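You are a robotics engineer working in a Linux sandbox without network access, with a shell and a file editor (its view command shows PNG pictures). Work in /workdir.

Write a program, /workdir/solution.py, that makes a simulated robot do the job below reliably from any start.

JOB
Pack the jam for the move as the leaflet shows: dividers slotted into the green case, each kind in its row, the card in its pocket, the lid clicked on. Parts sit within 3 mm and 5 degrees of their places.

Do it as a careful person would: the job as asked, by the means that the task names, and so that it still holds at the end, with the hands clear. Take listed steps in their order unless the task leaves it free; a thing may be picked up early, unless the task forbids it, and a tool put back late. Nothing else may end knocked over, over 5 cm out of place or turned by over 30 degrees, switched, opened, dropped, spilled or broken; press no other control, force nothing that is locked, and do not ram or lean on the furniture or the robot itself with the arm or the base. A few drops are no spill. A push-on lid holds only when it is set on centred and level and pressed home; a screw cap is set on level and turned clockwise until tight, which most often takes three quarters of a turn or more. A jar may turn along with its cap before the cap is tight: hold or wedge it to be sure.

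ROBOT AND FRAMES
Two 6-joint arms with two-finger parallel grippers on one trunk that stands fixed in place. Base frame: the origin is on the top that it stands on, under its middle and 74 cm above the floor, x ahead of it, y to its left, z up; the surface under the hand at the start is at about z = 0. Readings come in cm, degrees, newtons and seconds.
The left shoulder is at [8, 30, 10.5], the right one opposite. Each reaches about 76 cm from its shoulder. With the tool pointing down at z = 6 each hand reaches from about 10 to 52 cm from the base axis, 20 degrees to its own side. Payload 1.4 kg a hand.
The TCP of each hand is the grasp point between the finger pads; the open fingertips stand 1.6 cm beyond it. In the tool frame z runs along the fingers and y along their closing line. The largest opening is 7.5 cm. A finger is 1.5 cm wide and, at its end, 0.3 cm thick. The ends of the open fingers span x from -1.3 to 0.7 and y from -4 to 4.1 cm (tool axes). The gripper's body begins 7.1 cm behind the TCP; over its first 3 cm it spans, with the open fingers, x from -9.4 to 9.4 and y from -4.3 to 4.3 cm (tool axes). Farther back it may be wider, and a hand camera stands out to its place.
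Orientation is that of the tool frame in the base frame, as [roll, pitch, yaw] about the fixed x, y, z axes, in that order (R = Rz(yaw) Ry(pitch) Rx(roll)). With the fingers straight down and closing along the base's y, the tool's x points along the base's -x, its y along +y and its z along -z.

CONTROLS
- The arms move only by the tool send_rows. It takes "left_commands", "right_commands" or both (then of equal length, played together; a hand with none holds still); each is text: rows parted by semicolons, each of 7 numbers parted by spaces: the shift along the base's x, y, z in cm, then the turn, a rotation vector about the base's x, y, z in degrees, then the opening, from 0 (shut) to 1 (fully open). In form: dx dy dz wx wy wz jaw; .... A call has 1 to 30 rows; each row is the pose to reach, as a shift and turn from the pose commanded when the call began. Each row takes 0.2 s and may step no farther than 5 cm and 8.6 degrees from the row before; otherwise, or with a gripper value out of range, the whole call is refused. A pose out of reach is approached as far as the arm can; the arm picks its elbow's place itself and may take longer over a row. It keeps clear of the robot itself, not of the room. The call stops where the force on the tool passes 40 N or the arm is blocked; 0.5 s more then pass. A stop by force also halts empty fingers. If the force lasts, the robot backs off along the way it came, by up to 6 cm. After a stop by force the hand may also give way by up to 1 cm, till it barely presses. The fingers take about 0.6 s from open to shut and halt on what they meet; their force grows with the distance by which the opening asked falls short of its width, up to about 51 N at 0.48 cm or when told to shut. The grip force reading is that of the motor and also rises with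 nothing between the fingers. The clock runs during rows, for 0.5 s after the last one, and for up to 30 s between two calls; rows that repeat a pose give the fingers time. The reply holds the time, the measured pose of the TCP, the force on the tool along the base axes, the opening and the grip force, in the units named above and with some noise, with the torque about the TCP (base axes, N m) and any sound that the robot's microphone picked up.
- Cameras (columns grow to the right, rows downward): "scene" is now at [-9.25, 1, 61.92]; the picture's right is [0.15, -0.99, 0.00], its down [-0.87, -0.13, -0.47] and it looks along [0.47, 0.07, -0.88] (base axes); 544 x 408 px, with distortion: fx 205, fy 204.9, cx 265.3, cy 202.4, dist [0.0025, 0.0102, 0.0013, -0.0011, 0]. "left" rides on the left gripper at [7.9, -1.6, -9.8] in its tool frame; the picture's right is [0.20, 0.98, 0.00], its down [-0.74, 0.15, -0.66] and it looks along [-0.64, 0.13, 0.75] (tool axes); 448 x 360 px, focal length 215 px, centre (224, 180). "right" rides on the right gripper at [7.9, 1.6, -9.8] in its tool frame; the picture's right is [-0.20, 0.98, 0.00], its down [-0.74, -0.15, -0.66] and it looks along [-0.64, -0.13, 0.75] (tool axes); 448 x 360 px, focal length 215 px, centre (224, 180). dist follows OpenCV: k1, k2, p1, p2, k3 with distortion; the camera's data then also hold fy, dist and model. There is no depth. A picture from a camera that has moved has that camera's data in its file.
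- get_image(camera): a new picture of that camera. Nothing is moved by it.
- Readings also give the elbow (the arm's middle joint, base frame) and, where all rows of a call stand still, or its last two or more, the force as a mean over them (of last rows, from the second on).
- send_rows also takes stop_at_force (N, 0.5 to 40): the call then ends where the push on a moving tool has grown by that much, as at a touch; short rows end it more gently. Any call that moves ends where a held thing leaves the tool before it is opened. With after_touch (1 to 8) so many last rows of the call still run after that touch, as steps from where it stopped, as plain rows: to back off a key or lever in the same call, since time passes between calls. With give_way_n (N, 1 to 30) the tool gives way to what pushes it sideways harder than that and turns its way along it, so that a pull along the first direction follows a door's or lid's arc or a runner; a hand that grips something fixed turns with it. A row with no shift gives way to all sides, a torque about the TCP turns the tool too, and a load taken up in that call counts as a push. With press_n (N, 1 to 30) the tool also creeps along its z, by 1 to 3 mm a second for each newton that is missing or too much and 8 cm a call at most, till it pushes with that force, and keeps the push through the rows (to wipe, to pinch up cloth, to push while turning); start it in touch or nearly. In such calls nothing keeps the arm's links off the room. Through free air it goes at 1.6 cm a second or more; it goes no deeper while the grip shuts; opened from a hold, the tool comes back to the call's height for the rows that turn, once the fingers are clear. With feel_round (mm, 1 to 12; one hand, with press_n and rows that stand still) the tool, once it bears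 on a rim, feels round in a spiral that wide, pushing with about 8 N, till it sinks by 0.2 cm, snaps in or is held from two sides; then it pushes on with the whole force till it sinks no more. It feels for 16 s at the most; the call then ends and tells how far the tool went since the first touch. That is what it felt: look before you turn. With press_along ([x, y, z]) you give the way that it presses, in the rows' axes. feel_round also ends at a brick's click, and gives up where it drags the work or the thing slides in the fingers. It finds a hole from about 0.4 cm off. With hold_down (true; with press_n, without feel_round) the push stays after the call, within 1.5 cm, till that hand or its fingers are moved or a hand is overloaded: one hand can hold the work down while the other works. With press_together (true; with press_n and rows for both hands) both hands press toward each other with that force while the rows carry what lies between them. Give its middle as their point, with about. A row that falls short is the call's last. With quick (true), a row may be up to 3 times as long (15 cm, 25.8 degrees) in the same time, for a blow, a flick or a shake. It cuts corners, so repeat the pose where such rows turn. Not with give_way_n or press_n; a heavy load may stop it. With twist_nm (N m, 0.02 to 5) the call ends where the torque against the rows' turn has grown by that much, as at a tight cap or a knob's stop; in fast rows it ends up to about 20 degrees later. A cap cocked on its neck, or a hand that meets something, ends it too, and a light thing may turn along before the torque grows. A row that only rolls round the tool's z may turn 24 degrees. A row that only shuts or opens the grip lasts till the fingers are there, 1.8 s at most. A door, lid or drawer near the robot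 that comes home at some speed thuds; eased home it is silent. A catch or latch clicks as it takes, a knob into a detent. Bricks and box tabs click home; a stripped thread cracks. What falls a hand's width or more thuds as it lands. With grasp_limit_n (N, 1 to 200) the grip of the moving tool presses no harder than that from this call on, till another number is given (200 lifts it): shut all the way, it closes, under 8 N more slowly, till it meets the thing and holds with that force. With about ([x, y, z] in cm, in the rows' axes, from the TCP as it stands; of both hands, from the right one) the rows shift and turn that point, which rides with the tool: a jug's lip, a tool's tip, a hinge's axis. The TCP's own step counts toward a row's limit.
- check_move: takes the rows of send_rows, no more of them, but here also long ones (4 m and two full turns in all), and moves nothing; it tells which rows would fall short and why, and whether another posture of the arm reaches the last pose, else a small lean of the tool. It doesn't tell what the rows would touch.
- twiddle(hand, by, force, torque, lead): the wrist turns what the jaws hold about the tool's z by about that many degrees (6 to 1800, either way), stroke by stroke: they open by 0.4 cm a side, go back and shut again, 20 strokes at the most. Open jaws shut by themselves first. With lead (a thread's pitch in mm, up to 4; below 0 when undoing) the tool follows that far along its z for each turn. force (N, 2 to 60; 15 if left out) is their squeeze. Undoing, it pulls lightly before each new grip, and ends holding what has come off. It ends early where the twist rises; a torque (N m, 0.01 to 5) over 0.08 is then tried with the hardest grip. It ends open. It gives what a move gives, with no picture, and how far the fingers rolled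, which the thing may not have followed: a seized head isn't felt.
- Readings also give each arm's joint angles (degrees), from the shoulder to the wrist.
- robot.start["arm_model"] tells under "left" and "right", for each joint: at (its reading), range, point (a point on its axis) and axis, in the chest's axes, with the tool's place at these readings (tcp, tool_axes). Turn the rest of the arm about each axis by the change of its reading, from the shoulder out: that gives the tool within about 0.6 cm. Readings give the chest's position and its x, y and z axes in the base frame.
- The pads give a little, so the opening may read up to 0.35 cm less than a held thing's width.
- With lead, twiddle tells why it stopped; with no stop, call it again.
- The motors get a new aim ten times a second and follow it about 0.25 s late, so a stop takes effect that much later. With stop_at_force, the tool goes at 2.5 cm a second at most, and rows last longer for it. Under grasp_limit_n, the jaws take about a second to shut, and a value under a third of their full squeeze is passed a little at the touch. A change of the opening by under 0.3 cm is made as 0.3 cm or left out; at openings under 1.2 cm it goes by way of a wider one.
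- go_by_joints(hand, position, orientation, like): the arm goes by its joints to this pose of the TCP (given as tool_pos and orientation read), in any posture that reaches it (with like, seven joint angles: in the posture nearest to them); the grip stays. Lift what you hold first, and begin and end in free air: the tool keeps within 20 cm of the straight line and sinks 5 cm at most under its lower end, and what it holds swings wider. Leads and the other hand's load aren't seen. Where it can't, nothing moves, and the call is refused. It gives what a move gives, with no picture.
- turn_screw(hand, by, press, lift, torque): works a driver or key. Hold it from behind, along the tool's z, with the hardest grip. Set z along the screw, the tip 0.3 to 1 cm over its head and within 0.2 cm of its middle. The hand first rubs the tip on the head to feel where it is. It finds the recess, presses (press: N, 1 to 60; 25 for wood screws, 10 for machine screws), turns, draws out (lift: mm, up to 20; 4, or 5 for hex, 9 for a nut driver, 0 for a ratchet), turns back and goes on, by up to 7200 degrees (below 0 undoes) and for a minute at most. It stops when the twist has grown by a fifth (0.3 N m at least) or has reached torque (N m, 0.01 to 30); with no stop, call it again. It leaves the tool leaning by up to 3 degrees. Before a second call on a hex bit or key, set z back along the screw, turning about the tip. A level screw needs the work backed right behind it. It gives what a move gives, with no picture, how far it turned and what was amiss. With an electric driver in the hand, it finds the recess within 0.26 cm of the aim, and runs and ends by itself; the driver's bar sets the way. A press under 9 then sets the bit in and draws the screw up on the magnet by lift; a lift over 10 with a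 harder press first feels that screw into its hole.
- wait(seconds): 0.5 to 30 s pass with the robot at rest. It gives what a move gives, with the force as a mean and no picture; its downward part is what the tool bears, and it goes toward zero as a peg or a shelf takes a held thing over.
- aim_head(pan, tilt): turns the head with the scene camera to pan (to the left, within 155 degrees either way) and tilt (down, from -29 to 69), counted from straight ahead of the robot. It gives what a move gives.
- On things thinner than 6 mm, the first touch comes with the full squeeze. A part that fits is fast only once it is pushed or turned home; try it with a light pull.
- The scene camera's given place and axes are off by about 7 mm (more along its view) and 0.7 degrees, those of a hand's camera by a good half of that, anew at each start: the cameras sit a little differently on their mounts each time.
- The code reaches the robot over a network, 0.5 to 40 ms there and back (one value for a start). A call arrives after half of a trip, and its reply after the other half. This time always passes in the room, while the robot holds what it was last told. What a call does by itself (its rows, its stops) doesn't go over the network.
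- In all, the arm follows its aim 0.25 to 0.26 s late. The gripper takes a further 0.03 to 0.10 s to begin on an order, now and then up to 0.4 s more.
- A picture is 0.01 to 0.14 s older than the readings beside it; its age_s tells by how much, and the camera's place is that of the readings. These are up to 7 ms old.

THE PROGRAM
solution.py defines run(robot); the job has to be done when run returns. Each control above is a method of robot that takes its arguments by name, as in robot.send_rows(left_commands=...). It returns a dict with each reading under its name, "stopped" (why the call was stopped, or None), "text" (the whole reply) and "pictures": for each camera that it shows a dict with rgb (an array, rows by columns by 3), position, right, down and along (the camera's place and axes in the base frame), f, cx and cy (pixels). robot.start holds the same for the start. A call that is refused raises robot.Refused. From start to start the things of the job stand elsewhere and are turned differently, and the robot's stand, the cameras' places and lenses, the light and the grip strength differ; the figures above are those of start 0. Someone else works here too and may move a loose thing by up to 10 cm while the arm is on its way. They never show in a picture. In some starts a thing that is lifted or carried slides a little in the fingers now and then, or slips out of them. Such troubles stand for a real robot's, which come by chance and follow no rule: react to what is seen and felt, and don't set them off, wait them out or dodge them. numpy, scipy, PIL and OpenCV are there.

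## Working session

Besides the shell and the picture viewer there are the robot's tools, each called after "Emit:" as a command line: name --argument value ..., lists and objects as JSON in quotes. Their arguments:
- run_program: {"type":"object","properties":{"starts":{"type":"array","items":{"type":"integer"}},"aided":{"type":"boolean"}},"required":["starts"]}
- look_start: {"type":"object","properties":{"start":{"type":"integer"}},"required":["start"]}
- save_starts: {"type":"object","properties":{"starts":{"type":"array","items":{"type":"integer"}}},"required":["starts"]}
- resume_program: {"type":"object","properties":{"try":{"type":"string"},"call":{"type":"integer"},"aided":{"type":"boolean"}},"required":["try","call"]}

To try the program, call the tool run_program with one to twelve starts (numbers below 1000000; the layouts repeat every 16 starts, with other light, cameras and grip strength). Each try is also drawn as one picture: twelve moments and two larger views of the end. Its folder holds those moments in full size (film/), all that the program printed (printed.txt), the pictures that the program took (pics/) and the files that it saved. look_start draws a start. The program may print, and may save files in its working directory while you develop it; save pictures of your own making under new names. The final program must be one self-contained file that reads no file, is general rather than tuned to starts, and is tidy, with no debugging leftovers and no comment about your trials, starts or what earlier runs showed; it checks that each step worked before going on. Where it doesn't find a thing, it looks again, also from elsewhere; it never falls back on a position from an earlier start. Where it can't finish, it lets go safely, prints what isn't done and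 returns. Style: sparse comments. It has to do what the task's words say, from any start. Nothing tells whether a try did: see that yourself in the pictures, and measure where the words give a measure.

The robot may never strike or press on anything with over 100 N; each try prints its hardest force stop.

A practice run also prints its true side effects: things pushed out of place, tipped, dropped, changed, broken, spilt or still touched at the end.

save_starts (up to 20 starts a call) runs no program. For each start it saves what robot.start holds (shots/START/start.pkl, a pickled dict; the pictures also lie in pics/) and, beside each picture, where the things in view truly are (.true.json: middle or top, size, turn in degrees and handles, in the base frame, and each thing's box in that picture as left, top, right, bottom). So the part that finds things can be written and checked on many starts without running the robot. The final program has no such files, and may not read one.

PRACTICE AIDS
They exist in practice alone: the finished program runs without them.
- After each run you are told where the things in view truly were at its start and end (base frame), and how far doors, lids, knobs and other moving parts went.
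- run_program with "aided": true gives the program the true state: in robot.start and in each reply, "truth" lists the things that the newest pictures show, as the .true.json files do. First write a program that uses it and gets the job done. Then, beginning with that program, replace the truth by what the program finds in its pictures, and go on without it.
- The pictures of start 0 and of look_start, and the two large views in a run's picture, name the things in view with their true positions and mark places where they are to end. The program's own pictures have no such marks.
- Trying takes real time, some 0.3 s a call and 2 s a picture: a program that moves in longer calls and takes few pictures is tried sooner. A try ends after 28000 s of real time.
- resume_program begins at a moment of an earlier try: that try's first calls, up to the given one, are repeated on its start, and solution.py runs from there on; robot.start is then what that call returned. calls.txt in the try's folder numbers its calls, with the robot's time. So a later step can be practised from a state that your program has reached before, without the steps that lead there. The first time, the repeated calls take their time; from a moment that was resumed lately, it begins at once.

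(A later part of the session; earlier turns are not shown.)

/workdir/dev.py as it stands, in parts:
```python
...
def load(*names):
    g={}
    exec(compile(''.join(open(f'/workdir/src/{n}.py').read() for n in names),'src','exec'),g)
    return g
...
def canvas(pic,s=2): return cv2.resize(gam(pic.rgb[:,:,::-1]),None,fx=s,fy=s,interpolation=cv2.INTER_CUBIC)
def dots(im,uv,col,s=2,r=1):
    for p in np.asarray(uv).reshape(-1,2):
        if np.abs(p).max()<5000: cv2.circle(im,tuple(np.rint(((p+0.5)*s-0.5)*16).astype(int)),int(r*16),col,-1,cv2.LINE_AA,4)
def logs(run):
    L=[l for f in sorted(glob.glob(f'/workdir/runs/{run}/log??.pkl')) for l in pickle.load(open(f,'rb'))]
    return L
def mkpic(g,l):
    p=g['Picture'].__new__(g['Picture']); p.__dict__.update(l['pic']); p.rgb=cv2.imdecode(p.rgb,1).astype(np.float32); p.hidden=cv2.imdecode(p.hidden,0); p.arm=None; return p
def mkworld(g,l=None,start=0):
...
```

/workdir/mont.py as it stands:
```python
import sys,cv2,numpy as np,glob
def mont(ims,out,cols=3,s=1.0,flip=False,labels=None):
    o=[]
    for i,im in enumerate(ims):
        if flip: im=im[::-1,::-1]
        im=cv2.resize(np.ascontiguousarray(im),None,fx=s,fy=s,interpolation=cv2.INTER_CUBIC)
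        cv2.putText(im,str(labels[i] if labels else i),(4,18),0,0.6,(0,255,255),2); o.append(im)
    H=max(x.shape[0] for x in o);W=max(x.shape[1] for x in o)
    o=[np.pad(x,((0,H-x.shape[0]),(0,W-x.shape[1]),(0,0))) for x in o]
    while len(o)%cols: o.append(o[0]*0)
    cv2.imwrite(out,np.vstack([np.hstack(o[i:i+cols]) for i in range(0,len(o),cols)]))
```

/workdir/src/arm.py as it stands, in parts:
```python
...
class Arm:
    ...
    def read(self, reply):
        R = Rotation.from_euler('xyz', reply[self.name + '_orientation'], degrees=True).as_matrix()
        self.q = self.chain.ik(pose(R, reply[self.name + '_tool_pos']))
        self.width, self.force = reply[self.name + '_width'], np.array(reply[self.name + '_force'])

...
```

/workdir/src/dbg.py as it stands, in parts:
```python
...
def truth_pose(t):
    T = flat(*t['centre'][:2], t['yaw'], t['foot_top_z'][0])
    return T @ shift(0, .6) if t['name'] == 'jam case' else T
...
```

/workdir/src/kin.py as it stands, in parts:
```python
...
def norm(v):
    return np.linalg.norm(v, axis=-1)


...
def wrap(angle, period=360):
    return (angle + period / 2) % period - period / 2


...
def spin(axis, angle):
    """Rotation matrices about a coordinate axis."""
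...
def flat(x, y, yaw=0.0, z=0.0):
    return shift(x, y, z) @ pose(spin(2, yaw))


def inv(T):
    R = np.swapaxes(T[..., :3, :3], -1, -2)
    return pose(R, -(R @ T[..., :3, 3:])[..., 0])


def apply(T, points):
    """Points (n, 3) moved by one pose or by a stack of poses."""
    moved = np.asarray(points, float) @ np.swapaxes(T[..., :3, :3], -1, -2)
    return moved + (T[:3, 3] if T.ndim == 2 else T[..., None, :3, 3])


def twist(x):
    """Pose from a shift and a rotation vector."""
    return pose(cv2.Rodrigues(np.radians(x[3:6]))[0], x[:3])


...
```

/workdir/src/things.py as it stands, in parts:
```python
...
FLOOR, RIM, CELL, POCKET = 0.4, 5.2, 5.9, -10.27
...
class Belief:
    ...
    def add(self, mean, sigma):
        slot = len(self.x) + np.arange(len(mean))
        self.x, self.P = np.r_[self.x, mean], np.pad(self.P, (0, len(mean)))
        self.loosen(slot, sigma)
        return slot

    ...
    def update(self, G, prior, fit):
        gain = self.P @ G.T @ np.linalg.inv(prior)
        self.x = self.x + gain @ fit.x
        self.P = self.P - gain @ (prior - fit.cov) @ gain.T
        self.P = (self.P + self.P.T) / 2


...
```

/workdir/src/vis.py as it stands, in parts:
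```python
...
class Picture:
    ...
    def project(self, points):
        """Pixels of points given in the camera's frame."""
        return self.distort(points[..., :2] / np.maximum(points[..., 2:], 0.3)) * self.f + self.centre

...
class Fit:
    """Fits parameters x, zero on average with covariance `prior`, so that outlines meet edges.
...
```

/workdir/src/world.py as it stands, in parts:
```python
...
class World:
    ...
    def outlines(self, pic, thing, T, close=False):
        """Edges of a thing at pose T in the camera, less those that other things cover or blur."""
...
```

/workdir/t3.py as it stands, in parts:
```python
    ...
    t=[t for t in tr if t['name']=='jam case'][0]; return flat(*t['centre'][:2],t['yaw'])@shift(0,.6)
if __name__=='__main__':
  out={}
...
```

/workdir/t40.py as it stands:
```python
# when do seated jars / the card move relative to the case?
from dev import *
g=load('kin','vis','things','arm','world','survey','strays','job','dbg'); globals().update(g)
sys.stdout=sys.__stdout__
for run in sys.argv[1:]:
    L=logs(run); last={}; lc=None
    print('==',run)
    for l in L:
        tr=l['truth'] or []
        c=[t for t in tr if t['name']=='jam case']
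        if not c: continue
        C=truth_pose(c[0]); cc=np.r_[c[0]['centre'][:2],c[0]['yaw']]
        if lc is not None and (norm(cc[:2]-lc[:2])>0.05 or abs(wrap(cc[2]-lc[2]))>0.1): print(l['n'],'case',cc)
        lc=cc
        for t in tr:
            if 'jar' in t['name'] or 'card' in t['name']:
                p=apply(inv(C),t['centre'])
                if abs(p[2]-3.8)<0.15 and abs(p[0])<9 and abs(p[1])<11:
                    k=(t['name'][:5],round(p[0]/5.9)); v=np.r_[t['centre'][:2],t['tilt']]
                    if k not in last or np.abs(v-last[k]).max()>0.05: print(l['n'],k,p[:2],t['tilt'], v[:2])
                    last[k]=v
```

Emit:
run_program --starts '[17,20,26,27,28,29,30,31]' --aided true

```text
start 17: the program ran to its end; ended at 928 s after 700 calls; force stops 0; side effects: none; picture: runs/030_start17/film.png
truly, at the start (base frame, cm): jam case middle [35.5, -16.2, 2.6], turned -90.0 degrees; white divider middle [28.3, -30.8, 3.0], turned -178.0 degrees; blue divider middle [28.5, -36.8, 3.0], turned -178.0 degrees; white divider middle [28.4, -33.8, 3.0], turned -178.0 degrees; blue divider middle [28.6, -39.8, 3.0], turned -178.0 degrees; fragile card middle [28.7, -42.8, 4.2], turned -178.0 degrees; cherry jam jar middle [38.1, -0.1, 3.4], turned -13.0 degrees; cherry jam jar middle [18.0, -21.1, 3.4], turned 46.0 degrees; cherry jam jar middle [29.0, 7.3, 3.4], turned 109.0 degrees; peach jam jar middle [43.3, 15.8, 3.4], turned -120.0 degrees; peach jam jar middle [21.5, 30.2, 3.4], turned -65.0 degrees; peach jam jar middle [8.3, 12.3, 3.4], turned -13.0 degrees; fig jam jar middle [46.0, 5.5, 3.4], turned -18.0 degrees; fig jam jar middle [58.1, 12.4, 3.4], turned 179.0 degrees; fig jam jar middle [20.6, -13.1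, 3.4], turned -95.0 degrees; clear lid middle [37.4, -62.9, 2.8], turned 140.0 degrees
truly, at the end (base frame, cm): jam case middle [35.5, -16.2, 2.6], turned -90.0 degrees; white divider middle [39.1, -16.2, 2.6], turned -90.0 degrees; blue divider middle [36.1, -19.1, 2.6], turned -180.0 degrees; white divider middle [33.2, -16.2, 2.6], turned -90.0 degrees; blue divider middle [36.1, -13.3, 2.6], turned -180.0 degrees; fragile card middle [25.8, -16.2, 3.8], turned -90.0 degrees; cherry jam jar middle [42.1, -10.2, 3.8], turned -14.0 degrees; cherry jam jar middle [42.0, -22.0, 3.8], turned 91.0 degrees; cherry jam jar middle [42.0, -16.1, 3.8], turned 78.0 degrees; peach jam jar middle [36.2, -10.2, 3.8], turned -151.0 degrees; peach jam jar middle [36.2, -22.0, 3.8], turned 158.0 degrees; peach jam jar middle [36.1, -16.1, 3.8], turned -43.0 degrees; fig jam jar middle [30.3, -10.3, 3.8], turned -34.0 degrees; fig jam jar middle [30.1, -22.1, 3.8], turned 148.0 degrees; fig jam jar middle [30.2, -16.0, 3.8], turned -99.0 degrees; clear lid middle [36.1, -16.2, 7.2], turned -90.0 degrees
FINAL  w5 b5 w5 b5 f0 cj14 cj10 cj10 pj14 pj14 pj10 fj10 fj10 fj20 c0
 0 drops 1 troubles
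END t=928/1341

start 20: the program ran to its end; ended at 788 s after 623 calls; force stops 0; side effects: none; picture: runs/030_start20/film.png
truly, at the start (base frame, cm): jam case middle [36.6, -21.4, 2.6], turned -82.0 degrees; white divider middle [27.6, -35.6, 3.0], turned -178.0 degrees; blue divider middle [27.8, -41.6, 3.0], turned -178.0 degrees; white divider middle [27.7, -38.6, 3.0], turned -178.0 degrees; blue divider middle [27.9, -44.6, 3.0], turned -178.0 degrees; fragile card middle [28.0, -47.6, 4.2], turned -178.0 degrees; cherry jam jar middle [16.0, 2.6, 3.4], turned 96.0 degrees; cherry jam jar middle [24.9, -2.3, 3.4], turned -9.0 degrees; cherry jam jar middle [46.3, -5.6, 3.4], turned -121.0 degrees; peach jam jar middle [9.3, 11.7, 3.4], turned 85.0 degrees; peach jam jar middle [18.5, -17.7, 3.4], turned 131.0 degrees; peach jam jar middle [35.2, -4.4, 3.4], turned 62.0 degrees; fig jam jar middle [41.2, 10.9, 3.4], turned -87.0 degrees; fig jam jar middle [54.5, 15.2, 3.4], turned -18.0 degrees; fig jam jar middle [28.1, 5.3, 3.4], turned 110.0 degrees; clear lid middle [31.8, -65.1, 2.8], turned -72.0 degrees
truly, at the end (base frame, cm): jam case middle [36.6, -21.4, 2.6], turned -82.0 degrees; white divider middle [40.1, -21.0, 2.6], turned -82.0 degrees; blue divider middle [37.5, -24.3, 2.6], turned -172.0 degrees; white divider middle [34.2, -21.8, 2.6], turned -82.0 degrees; blue divider middle [36.7, -18.5, 2.6], turned -172.0 degrees; fragile card middle [27.1, -22.8, 3.8], turned -83.0 degrees; cherry jam jar middle [43.0, -20.6, 3.8], turned 28.0 degrees; cherry jam jar middle [42.3, -14.8, 3.8], turned -17.0 degrees; cherry jam jar middle [43.8, -26.5, 3.8], turned -143.0 degrees; peach jam jar middle [37.9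, -27.2, 3.8], turned 18.0 degrees; peach jam jar middle [36.5, -15.5, 3.8], turned 154.0 degrees; peach jam jar middle [37.1, -21.5, 3.8], turned 39.0 degrees; fig jam jar middle [32.0, -27.9, 3.8], turned -125.0 degrees; fig jam jar middle [30.6, -16.4, 3.8], turned -43.0 degrees; fig jam jar middle [31.2, -22.2, 3.8], turned 67.0 degrees; clear lid middle [37.2, -21.3, 7.2], turned 98.0 degrees
FINAL  w10 b12 w10 b13 f12 cj11 cj17 cj17 pj12 pj13 pj21 fj19 fj13 fj16 c2
 0 drops 1 troubles
END t=788/1198

start 26: the program ran to its end; ended at 806 s after 612 calls; force stops 0; side effects: none; picture: runs/030_start26/film.png
truly, at the start (base frame, cm): jam case middle [32.9, 1.8, 2.6], turned 103.0 degrees; white divider middle [33.0, -13.0, 3.0], turned -180.0 degrees; blue divider middle [33.0, -19.0, 3.0], turned 180.0 degrees; white divider middle [33.0, -16.0, 3.0], turned -180.0 degrees; blue divider middle [33.0, -22.0, 3.0], turned 180.0 degrees; fragile card middle [33.0, -25.0, 4.2], turned -180.0 degrees; cherry jam jar middle [32.0, 39.7, 3.4], turned -57.0 degrees; cherry jam jar middle [32.0, 18.7, 3.4], turned 175.0 degrees; cherry jam jar middle [42.7, 27.7, 3.4], turned 70.0 degrees; peach jam jar middle [30.3, 51.8, 3.4], turned -38.0 degrees; peach jam jar middle [23.0, 34.8, 3.4], turned 106.0 degrees; peach jam jar middle [43.2, 40.8, 3.4], turned -105.0 degrees; fig jam jar middle [13.8, 18.7, 3.4], turned 156.0 degrees; fig jam jar middle [33.0, 28.5, 3.4], turned -121.0 degrees; fig jam jar middle [24.9, 20.4, 3.4], turned -6.0 degrees; clear lid middle [44.3, -43.1, 2.8], turned -144.0 degrees
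truly, at the end (base frame, cm): jam case middle [32.9, 1.8, 2.6], turned 103.0 degrees; white divider middle [29.4, 1.0, 2.6], turned -77.0 degrees; blue divider middle [31.6, 4.6, 2.6], turned -168.0 degrees; white divider middle [35.1, 2.3, 2.6], turned -77.0 degrees; blue divider middle [32.9, -1.2, 2.6], turned -168.0 degrees; fragile card middle [42.3, 3.9, 3.8], turned -77.0 degrees; cherry jam jar middle [25.2, 6.4, 3.8], turned -103.0 degrees; cherry jam jar middle [27.7, -5.4, 3.8], turned 145.0 degrees; cherry jam jar middle [26.5, 0.5, 3.8], turned 9.0 degrees; peach jam jar middle [32.2, 1.8, 3.8], turned -115.0 degrees; peach jam jar middle [33.4, -3.9, 3.8], turned 30.0 degrees; peach jam jar middle [31.0, 7.5, 3.8], turned -151.0 degrees; fig jam jar middle [39.3, -2.8, 3.8], turned 155.0 degrees; fig jam jar middle [36.8, 8.8, 3.8], turned -151.0 degrees; fig jam jar middle [38.1, 3.0, 3.8], turned -22.0 degrees; clear lid middle [32.3, 1.7, 7.2], turned -77.0 degrees
FINAL  w4 b8 w9 b8 f10 cj32 cj19 cj18 pj18 pj30 pj9 fj10 fj9 fj4 c4
 1 drops 1 troubles
END t=806/1218

start 27: the program ran to its end; ended at 880 s after 667 calls; force stops 0; side effects: none; picture: runs/030_start27/film.png
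truly, at the start (base frame, cm): jam case middle [33.3, -6.6, 2.6], turned -89.0 degrees; white divider middle [23.4, -24.2, 3.0], turned -151.0 degrees; blue divider middle [26.3, -29.4, 3.0], turned -151.0 degrees; white divider middle [24.8, -26.8, 3.0], turned -151.0 degrees; blue divider middle [27.7, -32.0, 3.0], turned -151.0 degrees; fragile card middle [29.2, -34.6, 4.2], turned -151.0 degrees; cherry jam jar middle [36.4, 12.1, 3.4], turned -40.0 degrees; cherry jam jar middle [14.9, 24.0, 3.4], turned -59.0 degrees; cherry jam jar middle [20.2, 11.1, 3.4], turned -88.0 degrees; peach jam jar middle [60.4, 21.9, 3.4], turned 152.0 degrees; peach jam jar middle [42.1, 37.3, 3.4], turned -63.0 degrees; peach jam jar middle [13.1, 14.8, 3.4], turned 89.0 degrees; fig jam jar middle [46.5, 18.2, 3.4], turned 43.0 degrees; fig jam jar middle [15.6, -12.4, 3.4], turned -104.0 degrees; fig jam jar middle [10.1, -3.3, 3.4], turned 77.0 degrees; clear lid middle [41.5, -52.1, 2.8], turned -19.0 degrees
truly, at the end (base frame, cm): jam case middle [33.3, -6.6, 2.6], turned -89.0 degrees; white divider middle [36.9, -6.6, 2.6], turned -89.0 degrees; blue divider middle [33.9, -9.6, 2.6], turned -178.0 degrees; white divider middle [31.0, -6.7, 2.6], turned -89.0 degrees; blue divider middle [33.9, -3.7, 2.6], turned -179.0 degrees; fragile card middle [23.6, -7.0, 3.8], turned -89.0 degrees; cherry jam jar middle [39.6, -0.5, 3.8], turned -52.0 degrees; cherry jam jar middle [39.7, -12.5, 3.8], turned -116.0 degrees; cherry jam jar middle [39.7, -6.4, 3.8], turned -116.0 degrees; peach jam jar middle [33.8, -12.5, 3.8], turned 124.0 degrees; peach jam jar middle [33.7, -0.7, 3.8], turned -121.0 degrees; peach jam jar middle [33.9, -6.7, 3.8], turned 46.0 degrees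; fig jam jar middle [27.8, -0.8, 3.8], turned 15.0 degrees; fig jam jar middle [27.9, -6.8, 3.8], turned -116.0 degrees; fig jam jar middle [28.1, -12.7, 3.8], turned 50.0 degrees; clear lid middle [33.9, -6.6, 7.2], turned 92.0 degrees
FINAL  w8 b8 w8 b8 f23 cj13 cj23 cj13 pj20 pj10 pj11 fj10 fj15 fj11 c1
 0 drops 0 troubles
END t=880/1325

start 28: the program ran to its end; ended at 854 s after 671 calls; force stops 0; side effects: none; picture: runs/030_start28/film.png
truly, at the start (base frame, cm): jam case middle [30.8, -1.0, 2.6], turned -1.0 degrees; white divider middle [23.4, -15.0, 3.0], turned 175.0 degrees; blue divider middle [22.9, -20.9, 3.0], turned 175.0 degrees; white divider middle [23.2, -17.9, 3.0], turned 175.0 degrees; blue divider middle [22.6, -23.9, 3.0], turned 175.0 degrees; fragile card middle [22.3, -26.9, 4.2], turned 175.0 degrees; cherry jam jar middle [29.4, 21.0, 3.4], turned 129.0 degrees; cherry jam jar middle [18.3, 18.6, 3.4], turned -166.0 degrees; cherry jam jar middle [34.5, 29.4, 3.4], turned -64.0 degrees; peach jam jar middle [43.7, 29.7, 3.4], turned -126.0 degrees; peach jam jar middle [19.9, 26.3, 3.4], turned 78.0 degrees; peach jam jar middle [33.5, 38.4, 3.4], turned -8.0 degrees; fig jam jar middle [24.5, 48.6, 3.4], turned 90.0 degrees; fig jam jar middle [19.0, 37.9, 3.4], turned 179.0 degrees; fig jam jar middle [37.3, 48.9, 3.4], turned -77.0 degrees; clear lid middle [42.5, -41.5, 2.8], turned -13.0 degrees
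truly, at the end (base frame, cm): jam case middle [30.8, -1.0, 2.6], turned -1.0 degrees; white divider middle [30.9, 2.5, 2.6], turned 179.0 degrees; blue divider middle [33.8, -0.5, 2.6], turned -91.0 degrees; white divider middle [30.7, -3.4, 2.6], turned 179.0 degrees; blue divider middle [27.9, -0.4, 2.6], turned -91.0 degrees; fragile card middle [30.5, -10.7, 3.8], turned 179.0 degrees; cherry jam jar middle [25.0, 5.7, 3.8], turned 98.0 degrees; cherry jam jar middle [36.8, 5.3, 3.8], turned 163.0 degrees; cherry jam jar middle [31.0, 5.4, 3.8], turned -125.0 degrees; peach jam jar middle [30.8, -0.4, 3.8], turned -171.0 degrees; peach jam jar middle [36.7, -0.6, 3.8], turned 17.0 degrees; peach jam jar middle [24.8, -0.3, 3.8], turned -76.0 degrees; fig jam jar middle [30.7, -6.4, 3.8], turned -16.0 degrees; fig jam jar middle [36.5, -6.4, 3.8], turned 73.0 degrees; fig jam jar middle [24.8, -6.2, 3.8], turned -153.0 degrees; clear lid middle [30.8, -0.4, 7.2], turned -1.0 degrees
FINAL  w6 b6 w8 b6 f13 cj10 cj10 cj13 pj1 pj10 pj11 fj10 fj11 fj1 c1
 0 drops 1 troubles
END t=854/1282

start 29: the program ran to its end; ended at 754 s after 600 calls; force stops 0; side effects: none; picture: runs/030_start29/film.png
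truly, at the start (base frame, cm): jam case middle [23.0, 1.8, 2.6], turned -179.0 degrees; white divider middle [36.1, -18.1, 3.0], turned -180.0 degrees; blue divider middle [36.1, -24.1, 3.0], turned -180.0 degrees; white divider middle [36.1, -21.1, 3.0], turned -180.0 degrees; blue divider middle [36.1, -27.1, 3.0], turned -180.0 degrees; fragile card middle [36.1, -30.1, 4.2], turned -180.0 degrees; cherry jam jar middle [20.5, 45.5, 3.4], turned -51.0 degrees; cherry jam jar middle [47.3, 11.1, 3.4], turned 60.0 degrees; cherry jam jar middle [40.0, 2.7, 3.4], turned -90.0 degrees; peach jam jar middle [23.5, 35.9, 3.4], turned -107.0 degrees; peach jam jar middle [36.4, 26.4, 3.4], turned -161.0 degrees; peach jam jar middle [35.9, 16.8, 3.4], turned 93.0 degrees; fig jam jar middle [46.9, 32.8, 3.4], turned 133.0 degrees; fig jam jar middle [35.1, 35.5, 3.4], turned -20.0 degrees; fig jam jar middle [20.2, 23.5, 3.4], turned 130.0 degrees; clear lid middle [43.9, -47.1, 2.8], turned -86.0 degrees
truly, at the end (base frame, cm): jam case middle [23.0, 1.8, 2.6], turned -179.0 degrees; white divider middle [23.0, -1.8, 2.6], turned -179.0 degrees; blue divider middle [20.1, 1.1, 2.6], turned -89.0 degrees; white divider middle [22.9, 4.1, 2.6], turned -179.0 degrees; blue divider middle [26.0, 1.2, 2.6], turned -89.0 degrees; fragile card middle [22.9, 11.5, 3.8], turned 1.0 degrees; cherry jam jar middle [23.2, -4.6, 3.8], turned -170.0 degrees; cherry jam jar middle [17.3, -4.7, 3.8], turned 31.0 degrees; cherry jam jar middle [29.1, -4.6, 3.8], turned -104.0 degrees; peach jam jar middle [17.2, 1.2, 3.8], turned 164.0 degrees; peach jam jar middle [29.0, 1.3, 3.8], turned 155.0 degrees; peach jam jar middle [23.0, 1.3, 3.8], turned 50.0 degrees; fig jam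 jar middle [28.8, 7.3, 3.8], turned 74.0 degrees; fig jam jar middle [22.9, 7.2, 3.8], turned -94.0 degrees; fig jam jar middle [16.9, 7.0, 3.8], turned 87.0 degrees; clear lid middle [23.0, 1.2, 7.2], turned 1.0 degrees
FINAL  w8 b6 w8 b7 f7 cj13 cj13 cj9 pj14 pj9 pj10 fj10 fj10 fj11 c1
 0 drops 0 troubles
END t=754/1157

start 30: the program ran to its end; ended at 792 s after 627 calls; force stops 0; side effects: none; picture: runs/030_start30/film.png
truly, at the start (base frame, cm): jam case middle [33.4, 7.0, 2.6], turned -90.0 degrees; white divider middle [34.3, -7.7, 3.0], turned -162.0 degrees; blue divider middle [36.1, -13.4, 3.0], turned -162.0 degrees; white divider middle [35.2, -10.6, 3.0], turned -162.0 degrees; blue divider middle [37.0, -16.3, 3.0], turned -162.0 degrees; fragile card middle [37.9, -19.1, 4.2], turned -162.0 degrees; cherry jam jar middle [9.6, 16.9, 3.4], turned 102.0 degrees; cherry jam jar middle [22.0, 26.7, 3.4], turned -81.0 degrees; cherry jam jar middle [46.9, 32.0, 3.4], turned 24.0 degrees; peach jam jar middle [19.3, 54.4, 3.4], turned -94.0 degrees; peach jam jar middle [38.1, 23.9, 3.4], turned -127.0 degrees; peach jam jar middle [38.4, 43.2, 3.4], turned 165.0 degrees; fig jam jar middle [46.5, 21.5, 3.4], turned 158.0 degrees; fig jam jar middle [21.0, 35.7, 3.4], turned -29.0 degrees; clear lid middle [28.2, -35.2, 2.8], turned -96.0 degrees; slotted block middle [36.1, -13.4, 1.1], turned -72.0 degrees
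truly, at the end (base frame, cm): jam case middle [33.4, 7.0, 2.6], turned -90.0 degrees; white divider middle [37.0, 7.0, 2.6], turned -90.0 degrees; blue divider middle [34.0, 4.1, 2.6], turned 180.0 degrees; white divider middle [31.1, 7.0, 2.6], turned -90.0 degrees; blue divider middle [34.1, 9.9, 2.6], turned 180.0 degrees; fragile card middle [23.6, 7.0, 3.8], turned -90.0 degrees; cherry jam jar middle [40.0, 1.1, 3.8], turned 55.0 degrees; cherry jam jar middle [39.9, 12.9, 3.8], turned -142.0 degrees; cherry jam jar middle [39.8, 6.9, 3.8], turned -7.0 degrees; peach jam jar middle [34.0, 7.0, 3.8], turned 174.0 degrees; peach jam jar middle [34.2, 1.2, 3.8], turned -159.0 degrees; peach jam jar middle [34.0, 12.9, 3.8], turned 104.0 degrees; fig jam jar middle [28.3, 12.9, 3.8], turned 113.0 degrees; fig jam jar middle [28.0, 1.2, 3.8], turned -120.0 degrees; fig jam jar middle [28.1, 7.2, 3.8], turned -146.0 degrees; clear lid middle [34.0, 7.0, 7.2], turned 90.0 degrees
FINAL  w5 b5 w5 b11 f10/3 cj10 cj0 cj14 pj0 pj22 pj0 fj20 fj14 fj20 c0
 0 drops 0 troubles
END t=792/1211

start 31: the program ran to its end; ended at 780 s after 606 calls; force stops 0; side effects: none; picture: runs/030_start31/film.png
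truly, at the start (base frame, cm): jam case middle [36.0, 2.5, 2.6], turned -105.0 degrees; white divider middle [37.6, -13.8, 3.0], turned 173.0 degrees; blue divider middle [36.9, -19.8, 3.0], turned 173.0 degrees; white divider middle [37.3, -16.8, 3.0], turned 173.0 degrees; blue divider middle [36.5, -22.7, 3.0], turned 173.0 degrees; fragile card middle [36.2, -25.7, 4.2], turned 173.0 degrees; cherry jam jar middle [17.5, 2.9, 3.4], turned 113.0 degrees; cherry jam jar middle [37.2, 39.7, 3.4], turned -3.0 degrees; peach jam jar middle [42.6, 19.8, 3.4], turned 165.0 degrees; peach jam jar middle [42.1, 28.3, 3.4], turned 162.0 degrees; peach jam jar middle [38.9, 48.5, 3.4], turned 147.0 degrees; fig jam jar middle [14.4, 17.0, 3.4], turned 89.0 degrees; fig jam jar middle [20.3, 31.6, 3.4], turned 20.0 degrees; fig jam jar middle [29.0, 23.9, 3.4], turned -33.0 degrees; clear lid middle [43.0, -42.2, 2.8], turned -66.0 degrees; slotted block middle [36.9, -19.8, 1.1], turned -97.0 degrees
truly, at the end (base frame, cm): jam case middle [36.0, 2.5, 2.6], turned -105.0 degrees; white divider middle [39.5, 1.5, 2.6], turned -106.0 degrees; blue divider middle [35.8, -0.5, 2.6], turned 165.0 degrees; white divider middle [33.8, 3.1, 2.6], turned -106.0 degrees; blue divider middle [37.5, 5.1, 2.6], turned -16.0 degrees; fragile card middle [26.8, 5.1, 3.8], turned -106.0 degrees; cherry jam jar middle [43.9, 6.4, 3.8], turned 42.0 degrees; cherry jam jar middle [40.8, -5.0, 3.8], turned 82.0 degrees; cherry jam jar middle [42.4, 0.8, 3.8], turned -63.0 degrees; peach jam jar middle [35.1, -3.3, 3.8], turned 119.0 degrees; peach jam jar middle [38.3, 8.0, 3.8], turned 116.0 degrees; peach jam jar middle [36.6, 2.3, 3.8], turned 71.0 degrees; fig jam jar middle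 [32.5, 9.6, 3.8], turned 57.0 degrees; fig jam jar middle [29.4, -1.8, 3.8], turned -86.0 degrees; fig jam jar middle [30.9, 4.0, 3.8], turned -64.0 degrees; clear lid middle [36.6, 2.3, 7.2], turned 75.0 degrees
FINAL  w11 b2 w7 b18 f19 cj15 cj13 cj12 pj7 pj20 pj5 fj10 fj5 fj13 c5
 0 drops 0 troubles
END t=780/1194
```

```bash
cd /workdir && cat runs/030_start26/brief.txt; python t40.py 030_start26 | cut -c1-60 | tail -32; grep REVIEW runs/030_start26/debug.txt | cut -c1-150
```

```text
STOP 549 stopped in row 5 (right hand): the held thing left the tool; the comma
drop from [ 45.32 -41.96   6.43]
DROP 550 right lid [ 45.3  -41.95   0.  ] pad [ 45.25 -41.94  10.79]
TROUBLE 550 the lid slipped out of the fingers
LOCATED 570 lid (array([ 45. , -41.8,   2.8]), array([0., 0., 1.]), None) | true [-0.75 -1.18  0.  ] tilt 0/0
HEARD 598 heard: snap [-1.8, -1.5, 22.4] [0.4, -0.2, -1.0]
FINAL  w4 b8 w9 b8 f10 cj32 cj19 cj18 pj18 pj30 pj9 fj10 fj9 fj4 c4
== 030_start26
196 ('fragi', 0) [ -0.09 -10.33] 0 [42.4  3.9]
222 ('fragi', 0) [ -0.07 -10.23] 0 [42.3  3.9]
222 ('cherr', 1) [6.14 5.99] 1 [25.1  6.3]
224 ('cherr', 1) [6.21 5.87] 0 [25.2  6.4]
252 ('cherr', 0) [0.2  6.03] 1 [26.4  0.5]
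254 ('cherr', 0) [0.17 5.93] 0 [26.5  0.5]
282 ('cherr', -1) [-5.53  6.12] 0 [27.6 -5.1]
286 ('cherr', -1) [-5.77  5.97] 0 [27.8 -5.3]
288 ('cherr', -1) [-5.85  6.09] 0 [27.7 -5.4]
318 ('peach', 0) [ 0.21 -0.14] 1 [32.4  1.9]
320 ('peach', 0) [ 0.21 -0.14] 0 [32.4  1.9]
324 ('peach', 0) [0.06 0.1 ] 1 [32.2  1.7]
326 ('peach', 0) [0.16 0.08] 0 [32.2  1.8]
354 ('peach', 1) [6.1  0.04] 1 [30.9  7.6]
356 ('peach', 1) [6.1  0.04] 0 [30.9  7.6]
365 ('peach', 1) [6.   0.07] 0 [30.9  7.5]
367 ('peach', 1) [ 5.98 -0.03] 0 [31.   7.5]
395 ('peach', -1) [-5.67  0.2 ] 1 [33.4 -3.9]
399 ('peach', -1) [-5.76  0.22] 0 [33.4 -4. ]
401 ('peach', -1) [-5.67  0.2 ] 0 [33.4 -3.9]
429 ('fig j', 1) [ 5.99 -5.78] 0 [36.6  8.8]
433 ('fig j', 1) [ 6.02 -6.09] 1 [36.9  8.9]
438 ('fig j', 1) [ 5.97 -5.88] 1 [36.7  8.8]
444 ('fig j', 1) [ 5.94 -5.97] 0 [36.8  8.8]
476 ('fig j', 0) [ 0.12 -5.86] 0 [38.   3.1]
481 ('fig j', 0) [-0.   -5.94] 0 [38.1  3. ]
514 ('fig j', -1) [-5.73 -5.85] 1 [39.3 -2.6]
519 ('cherr', -1) [-5.87  5.99] 0 [27.8 -5.4]
519 ('fig j', -1) [-5.82 -5.82] 1 [39.3 -2.7]
521 ('fig j', -1) [-5.92 -5.8 ] 0 [39.3 -2.8]
604 ('cherr', -1) [-5.85  6.09] 0 [27.7 -5.4]
 REVIEW 525 cherry jar [-0.15  0.03 -0.    0.   -0.02 -0.  ] 0.93  | true [-5.87  5.99  3.8 ] err [ 0.15  0.09 -0.  ] yaw 0.0 tilt 0.0/0.0
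 REVIEW 525 cherry jar [ 0.02  0.01 -0.    0.   -0.01  0.  ] 0.96  | true [0.17 5.93 3.8 ] err [ 0.12  0.07 -0.  ] yaw 0.0 tilt 0.0/0.0
 REVIEW 525 cherry jar [ 0.09 -0.2   0.    0.    0.    0.  ] 0.48  | true [6.21 5.87 3.8 ] err [ 0.18 -0.01 -0.  ] yaw 0.0 tilt 0.0/0.0
 REVIEW 525 peach jar [ 0.02  0.05 -0.   -0.   -0.01  0.  ] 0.85  | true [-5.67  0.2   3.8 ] err [0.15 0.15 0.  ] yaw 0.0 tilt 0.0/0.0
 REVIEW 525 peach jar [-0.04  0.03 -0.    0.   -0.01 -0.  ] 0.98  | true [0.16 0.08 3.8 ] err [ 0.15  0.09 -0.  ] yaw 0.0 tilt 0.0/0.0
 REVIEW 525 peach jar [-0.01 -0.   -0.   -0.   -0.    0.  ] 0.91  | true [ 5.98 -0.03  3.8 ] err [ 0.03 -0.    0.  ] yaw 0.0 tilt 0.0/0.0
 REVIEW 525 fig jar [-0.13 -0.05 -0.    0.01 -0.01 -0.  ] 0.91  | true [-5.92 -5.8   3.8 ] err [0.01 0.07 0.  ] yaw 0.0 tilt 0.0/0.0
 REVIEW 525 fig jar [-0.12 -0.18 -0.    0.02 -0.01  0.  ] 0.87  | true [-0.   -5.94  3.8 ] err [0.05 0.06 0.  ] yaw 0.0 tilt 0.0/0.0
 REVIEW 525 fig jar [-0.01 -0.07 -0.    0.01 -0.01  0.  ] 0.71  | true [ 5.94 -5.97  3.8 ] err [-0.04 -0.05  0.  ] yaw 0.0 tilt 0.0/0.0
 REVIEW 527 cherry jar [0. 0. 0. 0. 0. 0.] 0.00  | true [-5.87  5.99  3.8 ] err [ 0.15  0.09 -0.  ] yaw 0.0 tilt 0.0/0.0
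 REVIEW 527 cherry jar [-0.17 -0.21  0.    0.   -0.    0.  ] 0.45  | true [0.17 5.93 3.8 ] err [ 0.12  0.07 -0.  ] yaw 0.0 tilt 0.0/0.0
 REVIEW 527 cherry jar [ 0.1   0.03 -0.   -0.01  0.   -0.  ] 0.97  | true [6.21 5.87 3.8 ] err [ 0.18 -0.01 -0.  ] yaw 0.0 tilt 0.0/0.0
 REVIEW 527 peach jar [ 0.07  0.09 -0.    0.02  0.   -0.  ] 0.94  | true [-5.67  0.2   3.8 ] err [0.15 0.15 0.  ] yaw 0.0 tilt 0.0/0.0
 REVIEW 527 peach jar [-0.02  0.07 -0.    0.01 -0.01  0.  ] 0.99  | true [0.16 0.08 3.8 ] err [ 0.15  0.09 -0.  ] yaw 0.0 tilt 0.0/0.0
 REVIEW 527 peach jar [-0.03  0.01 -0.    0.01  0.01  0.  ] 0.93  | true [ 5.98 -0.03  3.8 ] err [ 0.03 -0.    0.  ] yaw 0.0 tilt 0.0/0.0
 REVIEW 527 fig jar [-0.06  0.02 -0.    0.02 -0.   -0.  ] 0.82  | true [-5.92 -5.8   3.8 ] err [0.01 0.07 0.  ] yaw 0.0 tilt 0.0/0.0
 REVIEW 527 fig jar [-0.04 -0.12 -0.    0.02 -0.    0.  ] 0.90  | true [-0.   -5.94  3.8 ] err [0.05 0.06 0.  ] yaw 0.0 tilt 0.0/0.0
 REVIEW 527 fig jar [ 0.   -0.05 -0.    0.01  0.01 -0.  ] 0.90  | true [ 5.94 -5.97  3.8 ] err [-0.04 -0.05  0.  ] yaw 0.0 tilt 0.0/0.0
 REVIEW 529 cherry jar [-0.21 -0.01  0.    0.01 -0.01 -0.  ] 0.90  | true [-5.87  5.99  3.8 ] err [ 0.15  0.09 -0.  ] yaw 0.0 tilt 0.0/0.0
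 REVIEW 529 cherry jar [-0.02 -0.04 -0.   -0.   -0.01  0.  ] 0.91  | true [0.17 5.93 3.8 ] err [ 0.12  0.07 -0.  ] yaw 0.0 tilt 0.0/0.0
 REVIEW 529 cherry jar [ 0.07 -0.   -0.   -0.   -0.    0.  ] 0.96  | true [6.21 5.87 3.8 ] err [ 0.18 -0.01 -0.  ] yaw 0.0 tilt 0.0/0.0
 REVIEW 529 peach jar [-0.05 -0.02 -0.   -0.   -0.   -0.  ] 0.87  | true [-5.67  0.2   3.8 ] err [0.15 0.15 0.  ] yaw 0.0 tilt 0.0/0.0
 REVIEW 529 peach jar [-0.09 -0.04  0.   -0.    0.   -0.  ] 0.90  | true [0.16 0.08 3.8 ] err [ 0.15  0.09 -0.  ] yaw 0.0 tilt 0.0/0.0
 REVIEW 529 peach jar [-0.07 -0.07  0.    0.   -0.   -0.  ] 0.75  | true [ 5.98 -0.03  3.8 ] err [ 0.03 -0.    0.  ] yaw 0.0 tilt 0.0/0.0
 REVIEW 529 fig jar [-0.22 -0.16  0.    0.01 -0.01  0.  ] 0.86  | true [-5.92 -5.8   3.8 ] err [0.01 0.07 0.  ] yaw 0.0 tilt 0.0/0.0
 REVIEW 529 fig jar [0. 0. 0. 0. 0. 0.] 0.00  | true [-0.   -5.94  3.8 ] err [0.05 0.06 0.  ] yaw 0.0 tilt 0.0/0.0
 REVIEW 529 fig jar [-0.07 -0.17  0.    0.01 -0.   -0.  ] 0.82  | true [ 5.94 -5.97  3.8 ] err [-0.04 -0.05  0.  ] yaw 0.0 tilt 0.0/0.0
 REVIEW 531 cherry jar [-0.06  0.04  0.    0.   -0.   -0.  ] 1.00  | true [-5.87  5.99  3.8 ] err [ 0.15  0.09 -0.  ] yaw 0.0 tilt 0.0/0.0
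 REVIEW 531 cherry jar [0. 0. 0. 0. 0. 0.] 0.00  | true [0.17 5.93 3.8 ] err [ 0.12  0.07 -0.  ] yaw 0.0 tilt 0.0/0.0
 REVIEW 531 cherry jar [0. 0. 0. 0. 0. 0.] 0.00  | true [6.21 5.87 3.8 ] err [ 0.18 -0.01 -0.  ] yaw 0.0 tilt 0.0/0.0
 REVIEW 531 peach jar [ 0.07  0.1  -0.    0.   -0.02  0.  ] 0.89  | true [-5.67  0.2   3.8 ] err [0.15 0.15 0.  ] yaw 0.0 tilt 0.0/0.0
 REVIEW 531 peach jar [ 0.01  0.1  -0.   -0.    0.   -0.  ] 1.00  | true [0.16 0.08 3.8 ] err [ 0.15  0.09 -0.  ] yaw 0.0 tilt 0.0/0.0
 REVIEW 531 peach jar [0. 0. 0. 0. 0. 0.] 0.00  | true [ 5.98 -0.03  3.8 ] err [ 0.03 -0.    0.  ] yaw 0.0 tilt 0.0/0.0
 REVIEW 531 fig jar [-0.06  0.04 -0.    0.02 -0.02 -0.  ] 0.91  | true [-5.92 -5.8   3.8 ] err [0.01 0.07 0.  ] yaw 0.0 tilt 0.0/0.0
 REVIEW 531 fig jar [-0.1  -0.05 -0.    0.01 -0.   -0.  ] 0.60  | true [-0.   -5.94  3.8 ] err [0.05 0.06 0.  ] yaw 0.0 tilt 0.0/0.0
 REVIEW 531 fig jar [ 0.02  0.08 -0.   -0.    0.    0.  ] 1.00  | true [ 5.94 -5.97  3.8 ] err [-0.04 -0.05  0.  ] yaw 0.0 tilt 0.0/0.0
 REVIEW 533 cherry jar [-0.09 -0.01 -0.   -0.01 -0.01  0.  ] 0.83  | true [-5.87  5.99  3.8 ] err [ 0.15  0.09 -0.  ] yaw 0.0 tilt 0.0/0.0
 REVIEW 533 cherry jar [ 0.07 -0.01 -0.    0.   -0.02  0.  ] 0.90  | true [0.17 5.93 3.8 ] err [ 0.12  0.07 -0.  ] yaw 0.0 tilt 0.0/0.0
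 REVIEW 533 cherry jar [ 0.15  0.01 -0.    0.    0.   -0.  ] 0.76  | true [6.21 5.87 3.8 ] err [ 0.18 -0.01 -0.  ] yaw 0.0 tilt 0.0/0.0
 REVIEW 533 peach jar [ 0.05  0.05 -0.   -0.   -0.    0.  ] 0.80  | true [-5.67  0.2   3.8 ] err [0.15 0.15 0.  ] yaw 0.0 tilt 0.0/0.0
 REVIEW 533 peach jar [-0.01  0.01 -0.    0.   -0.01  0.  ] 0.94  | true [0.16 0.08 3.8 ] err [ 0.15  0.09 -0.  ] yaw 0.0 tilt 0.0/0.0
 REVIEW 533 peach jar [ 0.01 -0.04 -0.    0.01 -0.01  0.  ] 0.93  | true [ 5.98 -0.03  3.8 ] err [ 0.03 -0.    0.  ] yaw 0.0 tilt 0.0/0.0
 REVIEW 533 fig jar [-0.1  -0.04 -0.    0.   -0.01  0.  ] 0.92  | true [-5.92 -5.8   3.8 ] err [0.01 0.07 0.  ] yaw 0.0 tilt 0.0/0.0
 REVIEW 533 fig jar [-0.05 -0.2   0.    0.01 -0.   -0.  ] 0.82  | true [-0.   -5.94  3.8 ] err [0.05 0.06 0.  ] yaw 0.0 tilt 0.0/0.0
 REVIEW 533 fig jar [-0.01 -0.08 -0.    0.02 -0.   -0.  ] 0.85  | true [ 5.94 -5.97  3.8 ] err [-0.04 -0.05  0.  ] yaw 0.0 tilt 0.0/0.0
 REVIEW 535 cherry jar [-0.11  0.05 -0.   -0.   -0.01  0.  ] 0.96  | true [-5.87  5.99  3.8 ] err [ 0.15  0.09 -0.  ] yaw 0.0 tilt 0.0/0.0
 REVIEW 535 cherry jar [ 0.04  0.04 -0.   -0.02 -0.01  0.  ] 0.96  | true [0.17 5.93 3.8 ] err [ 0.12  0.07 -0.  ] yaw 0.0 tilt 0.0/0.0
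 REVIEW 535 cherry jar [ 0.13  0.06 -0.   -0.   -0.01 -0.  ] 0.92  | true [6.21 5.87 3.8 ] err [ 0.18 -0.01 -0.  ] yaw 0.0 tilt 0.0/0.0
 REVIEW 535 peach jar [ 0.07  0.1  -0.    0.   -0.01 -0.  ] 0.93  | true [-5.67  0.2   3.8 ] err [0.15 0.15 0.  ] yaw 0.0 tilt 0.0/0.0
 REVIEW 535 peach jar [ 0.    0.07 -0.   -0.   -0.01 -0.  ] 0.93  | true [0.16 0.08 3.8 ] err [ 0.15  0.09 -0.  ] yaw 0.0 tilt 0.0/0.0
 REVIEW 535 peach jar [ 0.01  0.01 -0.   -0.    0.    0.  ] 1.00  | true [ 5.98 -0.03  3.8 ] err [ 0.03 -0.    0.  ] yaw 0.0 tilt 0.0/0.0
 REVIEW 535 fig jar [-0.08  0.05 -0.    0.01 -0.02 -0.  ] 0.92  | true [-5.92 -5.8   3.8 ] err [0.01 0.07 0.  ] yaw 0.0 tilt 0.0/0.0
 REVIEW 535 fig jar [-0.07 -0.07 -0.    0.01 -0.   -0.  ] 0.68  | true [-0.   -5.94  3.8 ] err [0.05 0.06 0.  ] yaw 0.0 tilt 0.0/0.0
 REVIEW 535 fig jar [0. 0. 0. 0. 0. 0.] 0.00  | true [ 5.94 -5.97  3.8 ] err [-0.04 -0.05  0.  ] yaw 0.0 tilt 0.0/0.0
 REVIEW 537 cherry jar [-0.53 -0.09  0.    0.01  0.   -0.  ] 0.82  | true [-5.87  5.99  3.8 ] err [ 0.15  0.09 -0.  ] yaw 0.0 tilt 0.0/0.0
 REVIEW 537 cherry jar [-0.21 -0.1   0.    0.    0.01  0.  ] 0.80  | true [0.17 5.93 3.8 ] err [ 0.12  0.07 -0.  ] yaw 0.0 tilt 0.0/0.0
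 REVIEW 537 cherry jar [ 0.83  0.01 -0.   -0.    0.01 -0.  ] 0.47  | true [6.21 5.87 3.8 ] err [ 0.18 -0.01 -0.  ] yaw 0.0 tilt 0.0/0.0
 REVIEW 537 peach jar [0. 0. 0. 0. 0. 0.] 0.00  | true [-5.67  0.2   3.8 ] err [0.15 0.15 0.  ] yaw 0.0 tilt 0.0/0.0
 REVIEW 537 peach jar [ 0.02 -0.03  0.    0.    0.    0.  ] 1.00  | true [0.16 0.08 3.8 ] err [ 0.15  0.09 -0.  ] yaw 0.0 tilt 0.0/0.0
 REVIEW 537 peach jar [-0.13 -0.12  0.    0.01  0.    0.  ] 0.92  | true [ 5.98 -0.03  3.8 ] err [ 0.03 -0.    0.  ] yaw 0.0 tilt 0.0/0.0
 REVIEW 537 fig jar [-0.2  -0.09  0.    0.   -0.    0.  ] 0.93  | true [-5.92 -5.8   3.8 ] err [0.01 0.07 0.  ] yaw 0.0 tilt 0.0/0.0
 REVIEW 537 fig jar [-0.3  -0.31  0.    0.02 -0.   -0.  ] 0.82  | true [-0.   -5.94  3.8 ] err [0.05 0.06 0.  ] yaw 0.0 tilt 0.0/0.0
 REVIEW 537 fig jar [-0.1  -0.19 -0.    0.02 -0.    0.  ] 0.95  | true [ 5.94 -5.97  3.8 ] err [-0.04 -0.05  0.  ] yaw 0.0 tilt 0.0/0.0
```

```bash
cd /workdir && cat > t48.py <<'E'
# review pictures: measured jar offsets against the truth (case frame from all of its parts)
from dev import *
g=load('kin','vis','things','arm','world','survey','strays','job','dbg'); globals().update(g); sys.stdout=sys.__stdout__
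import re
def true_case(L):
    tr=[t for t in L[-1]['truth']+L[-2]['truth']+L[-3]['truth']]; c=[t for t in tr if t['name']=='jam case'][0]; C=truth_pose(c)
    P,Q,Y=[[0,-.6]],[c['centre'][:2]],[0.]
    seen=set()
    for t in tr:
        k=(t['name'],tuple(t['centre']))
        if k in seen: continue
        seen.add(k); p=apply(inv(C),t['centre'])
        if 'divider' in t['name']: Y.append(wrap(t['yaw']-c['yaw'],90))
        if t['name']=='clear lid': P.append([0,0]); Q.append(t['centre'][:2]); Y.append(wrap(t['yaw']-c['yaw'],90))
        if t['name']=='white divider': P.append([0,np.sign(p[1])*2.95]); Q.append(t['centre'][:2])
        if t['name']=='blue divider': P.append([np.sign(p[0])*2.95,0]); Q.append(t['centre'][:2])
    yaw=c['yaw']+np.clip(np.mean(Y),-.45,.45); R=spin(2,yaw)[:2,:2]
    return flat(*(np.array(Q)-np.array(P)@R.T).mean(0),yaw)
if __name__=='__main__':
  E=[];M=[];TT=[]
  for run in sys.argv[1:]:
    L=logs(run); C=true_case(L)
    ns=sorted({int(m) for m in re.findall(r'REVIEW (\d+)',open(f'runs/{run}/debug.txt').read())})
    offs=np.full((len(ns),9,2),np.nan); true=np.zeros((9,2))
    rows=re.findall(r'REVIEW (\d+) \w+ jar \[([^\]]*)\] (\S+)',open(f'runs/{run}/debug.txt').read())
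    l=[l for l in L if l['n']==ns[0]][0]; tr=[t for l2 in L if l2['n'] in ns for t in l2['truth'] if 'jar' in t['name']]
    pts=apply(inv(C),np.array([t['centre'] for t in tr]))[:,:2]
    cells=np.array([(x,y) for y in (CELL,0,-CELL) for x in (-CELL,0,CELL)])
    true=np.array([pts[norm(pts-c).argmin()]-c for c in cells])
    for i,(n,o,s) in enumerate(rows):
        if float(s)>.6: offs[ns.index(int(n)),i%9]=np.array(o.split(),float)[:2]
    e=offs-true; m=np.nanmedian(offs,0)-true
    print(run,'true max %.2f'%norm(true).max(),'est max %.2f'%norm(m+true).max(),'median err: mean',m.mean(0),'rms %.3f'%np.sqrt((m**2).mean()),'per view rms',np.sqrt(np.nanmean(e**2,(1,2))))
    E.append(e); M.append(m); TT.append(true)
  print(np.sqrt(np.nanmean(np.array([e for e in E if len(e)==len(E[0])])**2,(0,2,3))), np.sqrt((np.array(M)**2).mean()), np.sqrt((np.array(TT)**2).mean()), np.sort(norm(np.array(TT)).ravel())[-10:])
  print(np.array(M).mean(0).T)
E
python t48.py $(cd runs; ls -d 030*) 2>&1 | grep -v Warn
```

```text
030_start17 true max 0.20 est max 0.15 median err: mean [ 0.08 -0.04] rms 0.076 per view rms [0.07 0.1  0.08 0.1  0.09 0.11 0.12]
030_start20 true max 0.18 est max 0.25 median err: mean [-0.07 -0.02] rms 0.068 per view rms [0.07 0.05 0.11 0.09 0.09 0.1  0.1 ]
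030_start26 true max 0.26 est max 0.19 median err: mean [-0.11 -0.02] rms 0.085 per view rms [0.1  0.08 0.15 0.08 0.08 0.08 0.22]
030_start27 true max 0.27 est max 0.17 median err: mean [-0.04  0.07] rms 0.063 per view rms [0.07 0.06 0.12 0.04 0.07 0.05 0.08]
030_start28 true max 0.13 est max 0.28 median err: mean [0.02 0.11] rms 0.088 per view rms [0.09 0.08 0.21 0.05 0.08 0.08 0.11]
030_start29 true max 0.17 est max 0.15 median err: mean [0.04 0.09] rms 0.076 per view rms [0.08 0.05 0.08 0.08 0.08 0.09 0.17]
030_start30 true max 0.20 est max 0.18 median err: mean [ 0.03 -0.02] rms 0.043 per view rms [0.04 0.04 0.06 0.04 0.05 0.07 0.09]
030_start31 true max 0.13 est max 0.13 median err: mean [0.04 0.  ] rms 0.046 per view rms [0.04 0.04 0.12 0.04 0.06 0.05 0.14]
[0.07 0.07 0.13 0.07 0.07 0.08 0.13] 0.06989361872441954 0.08904022985409289 [0.17 0.17 0.18 0.19 0.2  0.2  0.24 0.26 0.26 0.27]
[[ 0.01 -0.01 -0.01 -0.01 -0.01  0.02 -0.01  0.02  0.02]
 [ 0.02  0.01  0.03  0.01  0.02  0.03  0.03  0.02  0.04]]
```

```bash
cd /workdir && cat > t49.py <<'E'
from t48 import *
ims=[]
for a in sys.argv[1:]:
    run,k=a.split(':'); L=logs(run)
    ns=sorted({int(m) for m in re.findall(r'REVIEW (\d+)',open(f'runs/{run}/debug.txt').read())})
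    l=[l for l in L if l['n']==ns[int(k)]][0]; w=mkworld(g,l); p=mkpic(g,l); p.arm=w.arms[l['tag']=='right']
    f=Fit(p,lambda y,c:w.outlines(p,w.case,inv(p.T)@w.case.T@twist(y),c),lambda y:inv(p.T)@w.case.T@twist(y),np.diag([.3,.3,.3,1,1,1])**2,(8,4,2,2))
    T=inv(p.T)@w.case.T@twist(f.x); s=3.2; im=canvas(p,s)
    for key,P,N in w.outlines(p,w.case,T,True): dots(im,p.project(apply(T,P)),{green:(0,0,255),bright:(255,0,255),hue:(255,255,0)}.get(key,(0,0,0)),s,1.6)
    ims.append(im[:int(283*s)])
cv2.imwrite('v/a.png',np.vstack(ims))
E
python t49.py 030_start28:0 030_start26:1
```

```text
(no output)
```

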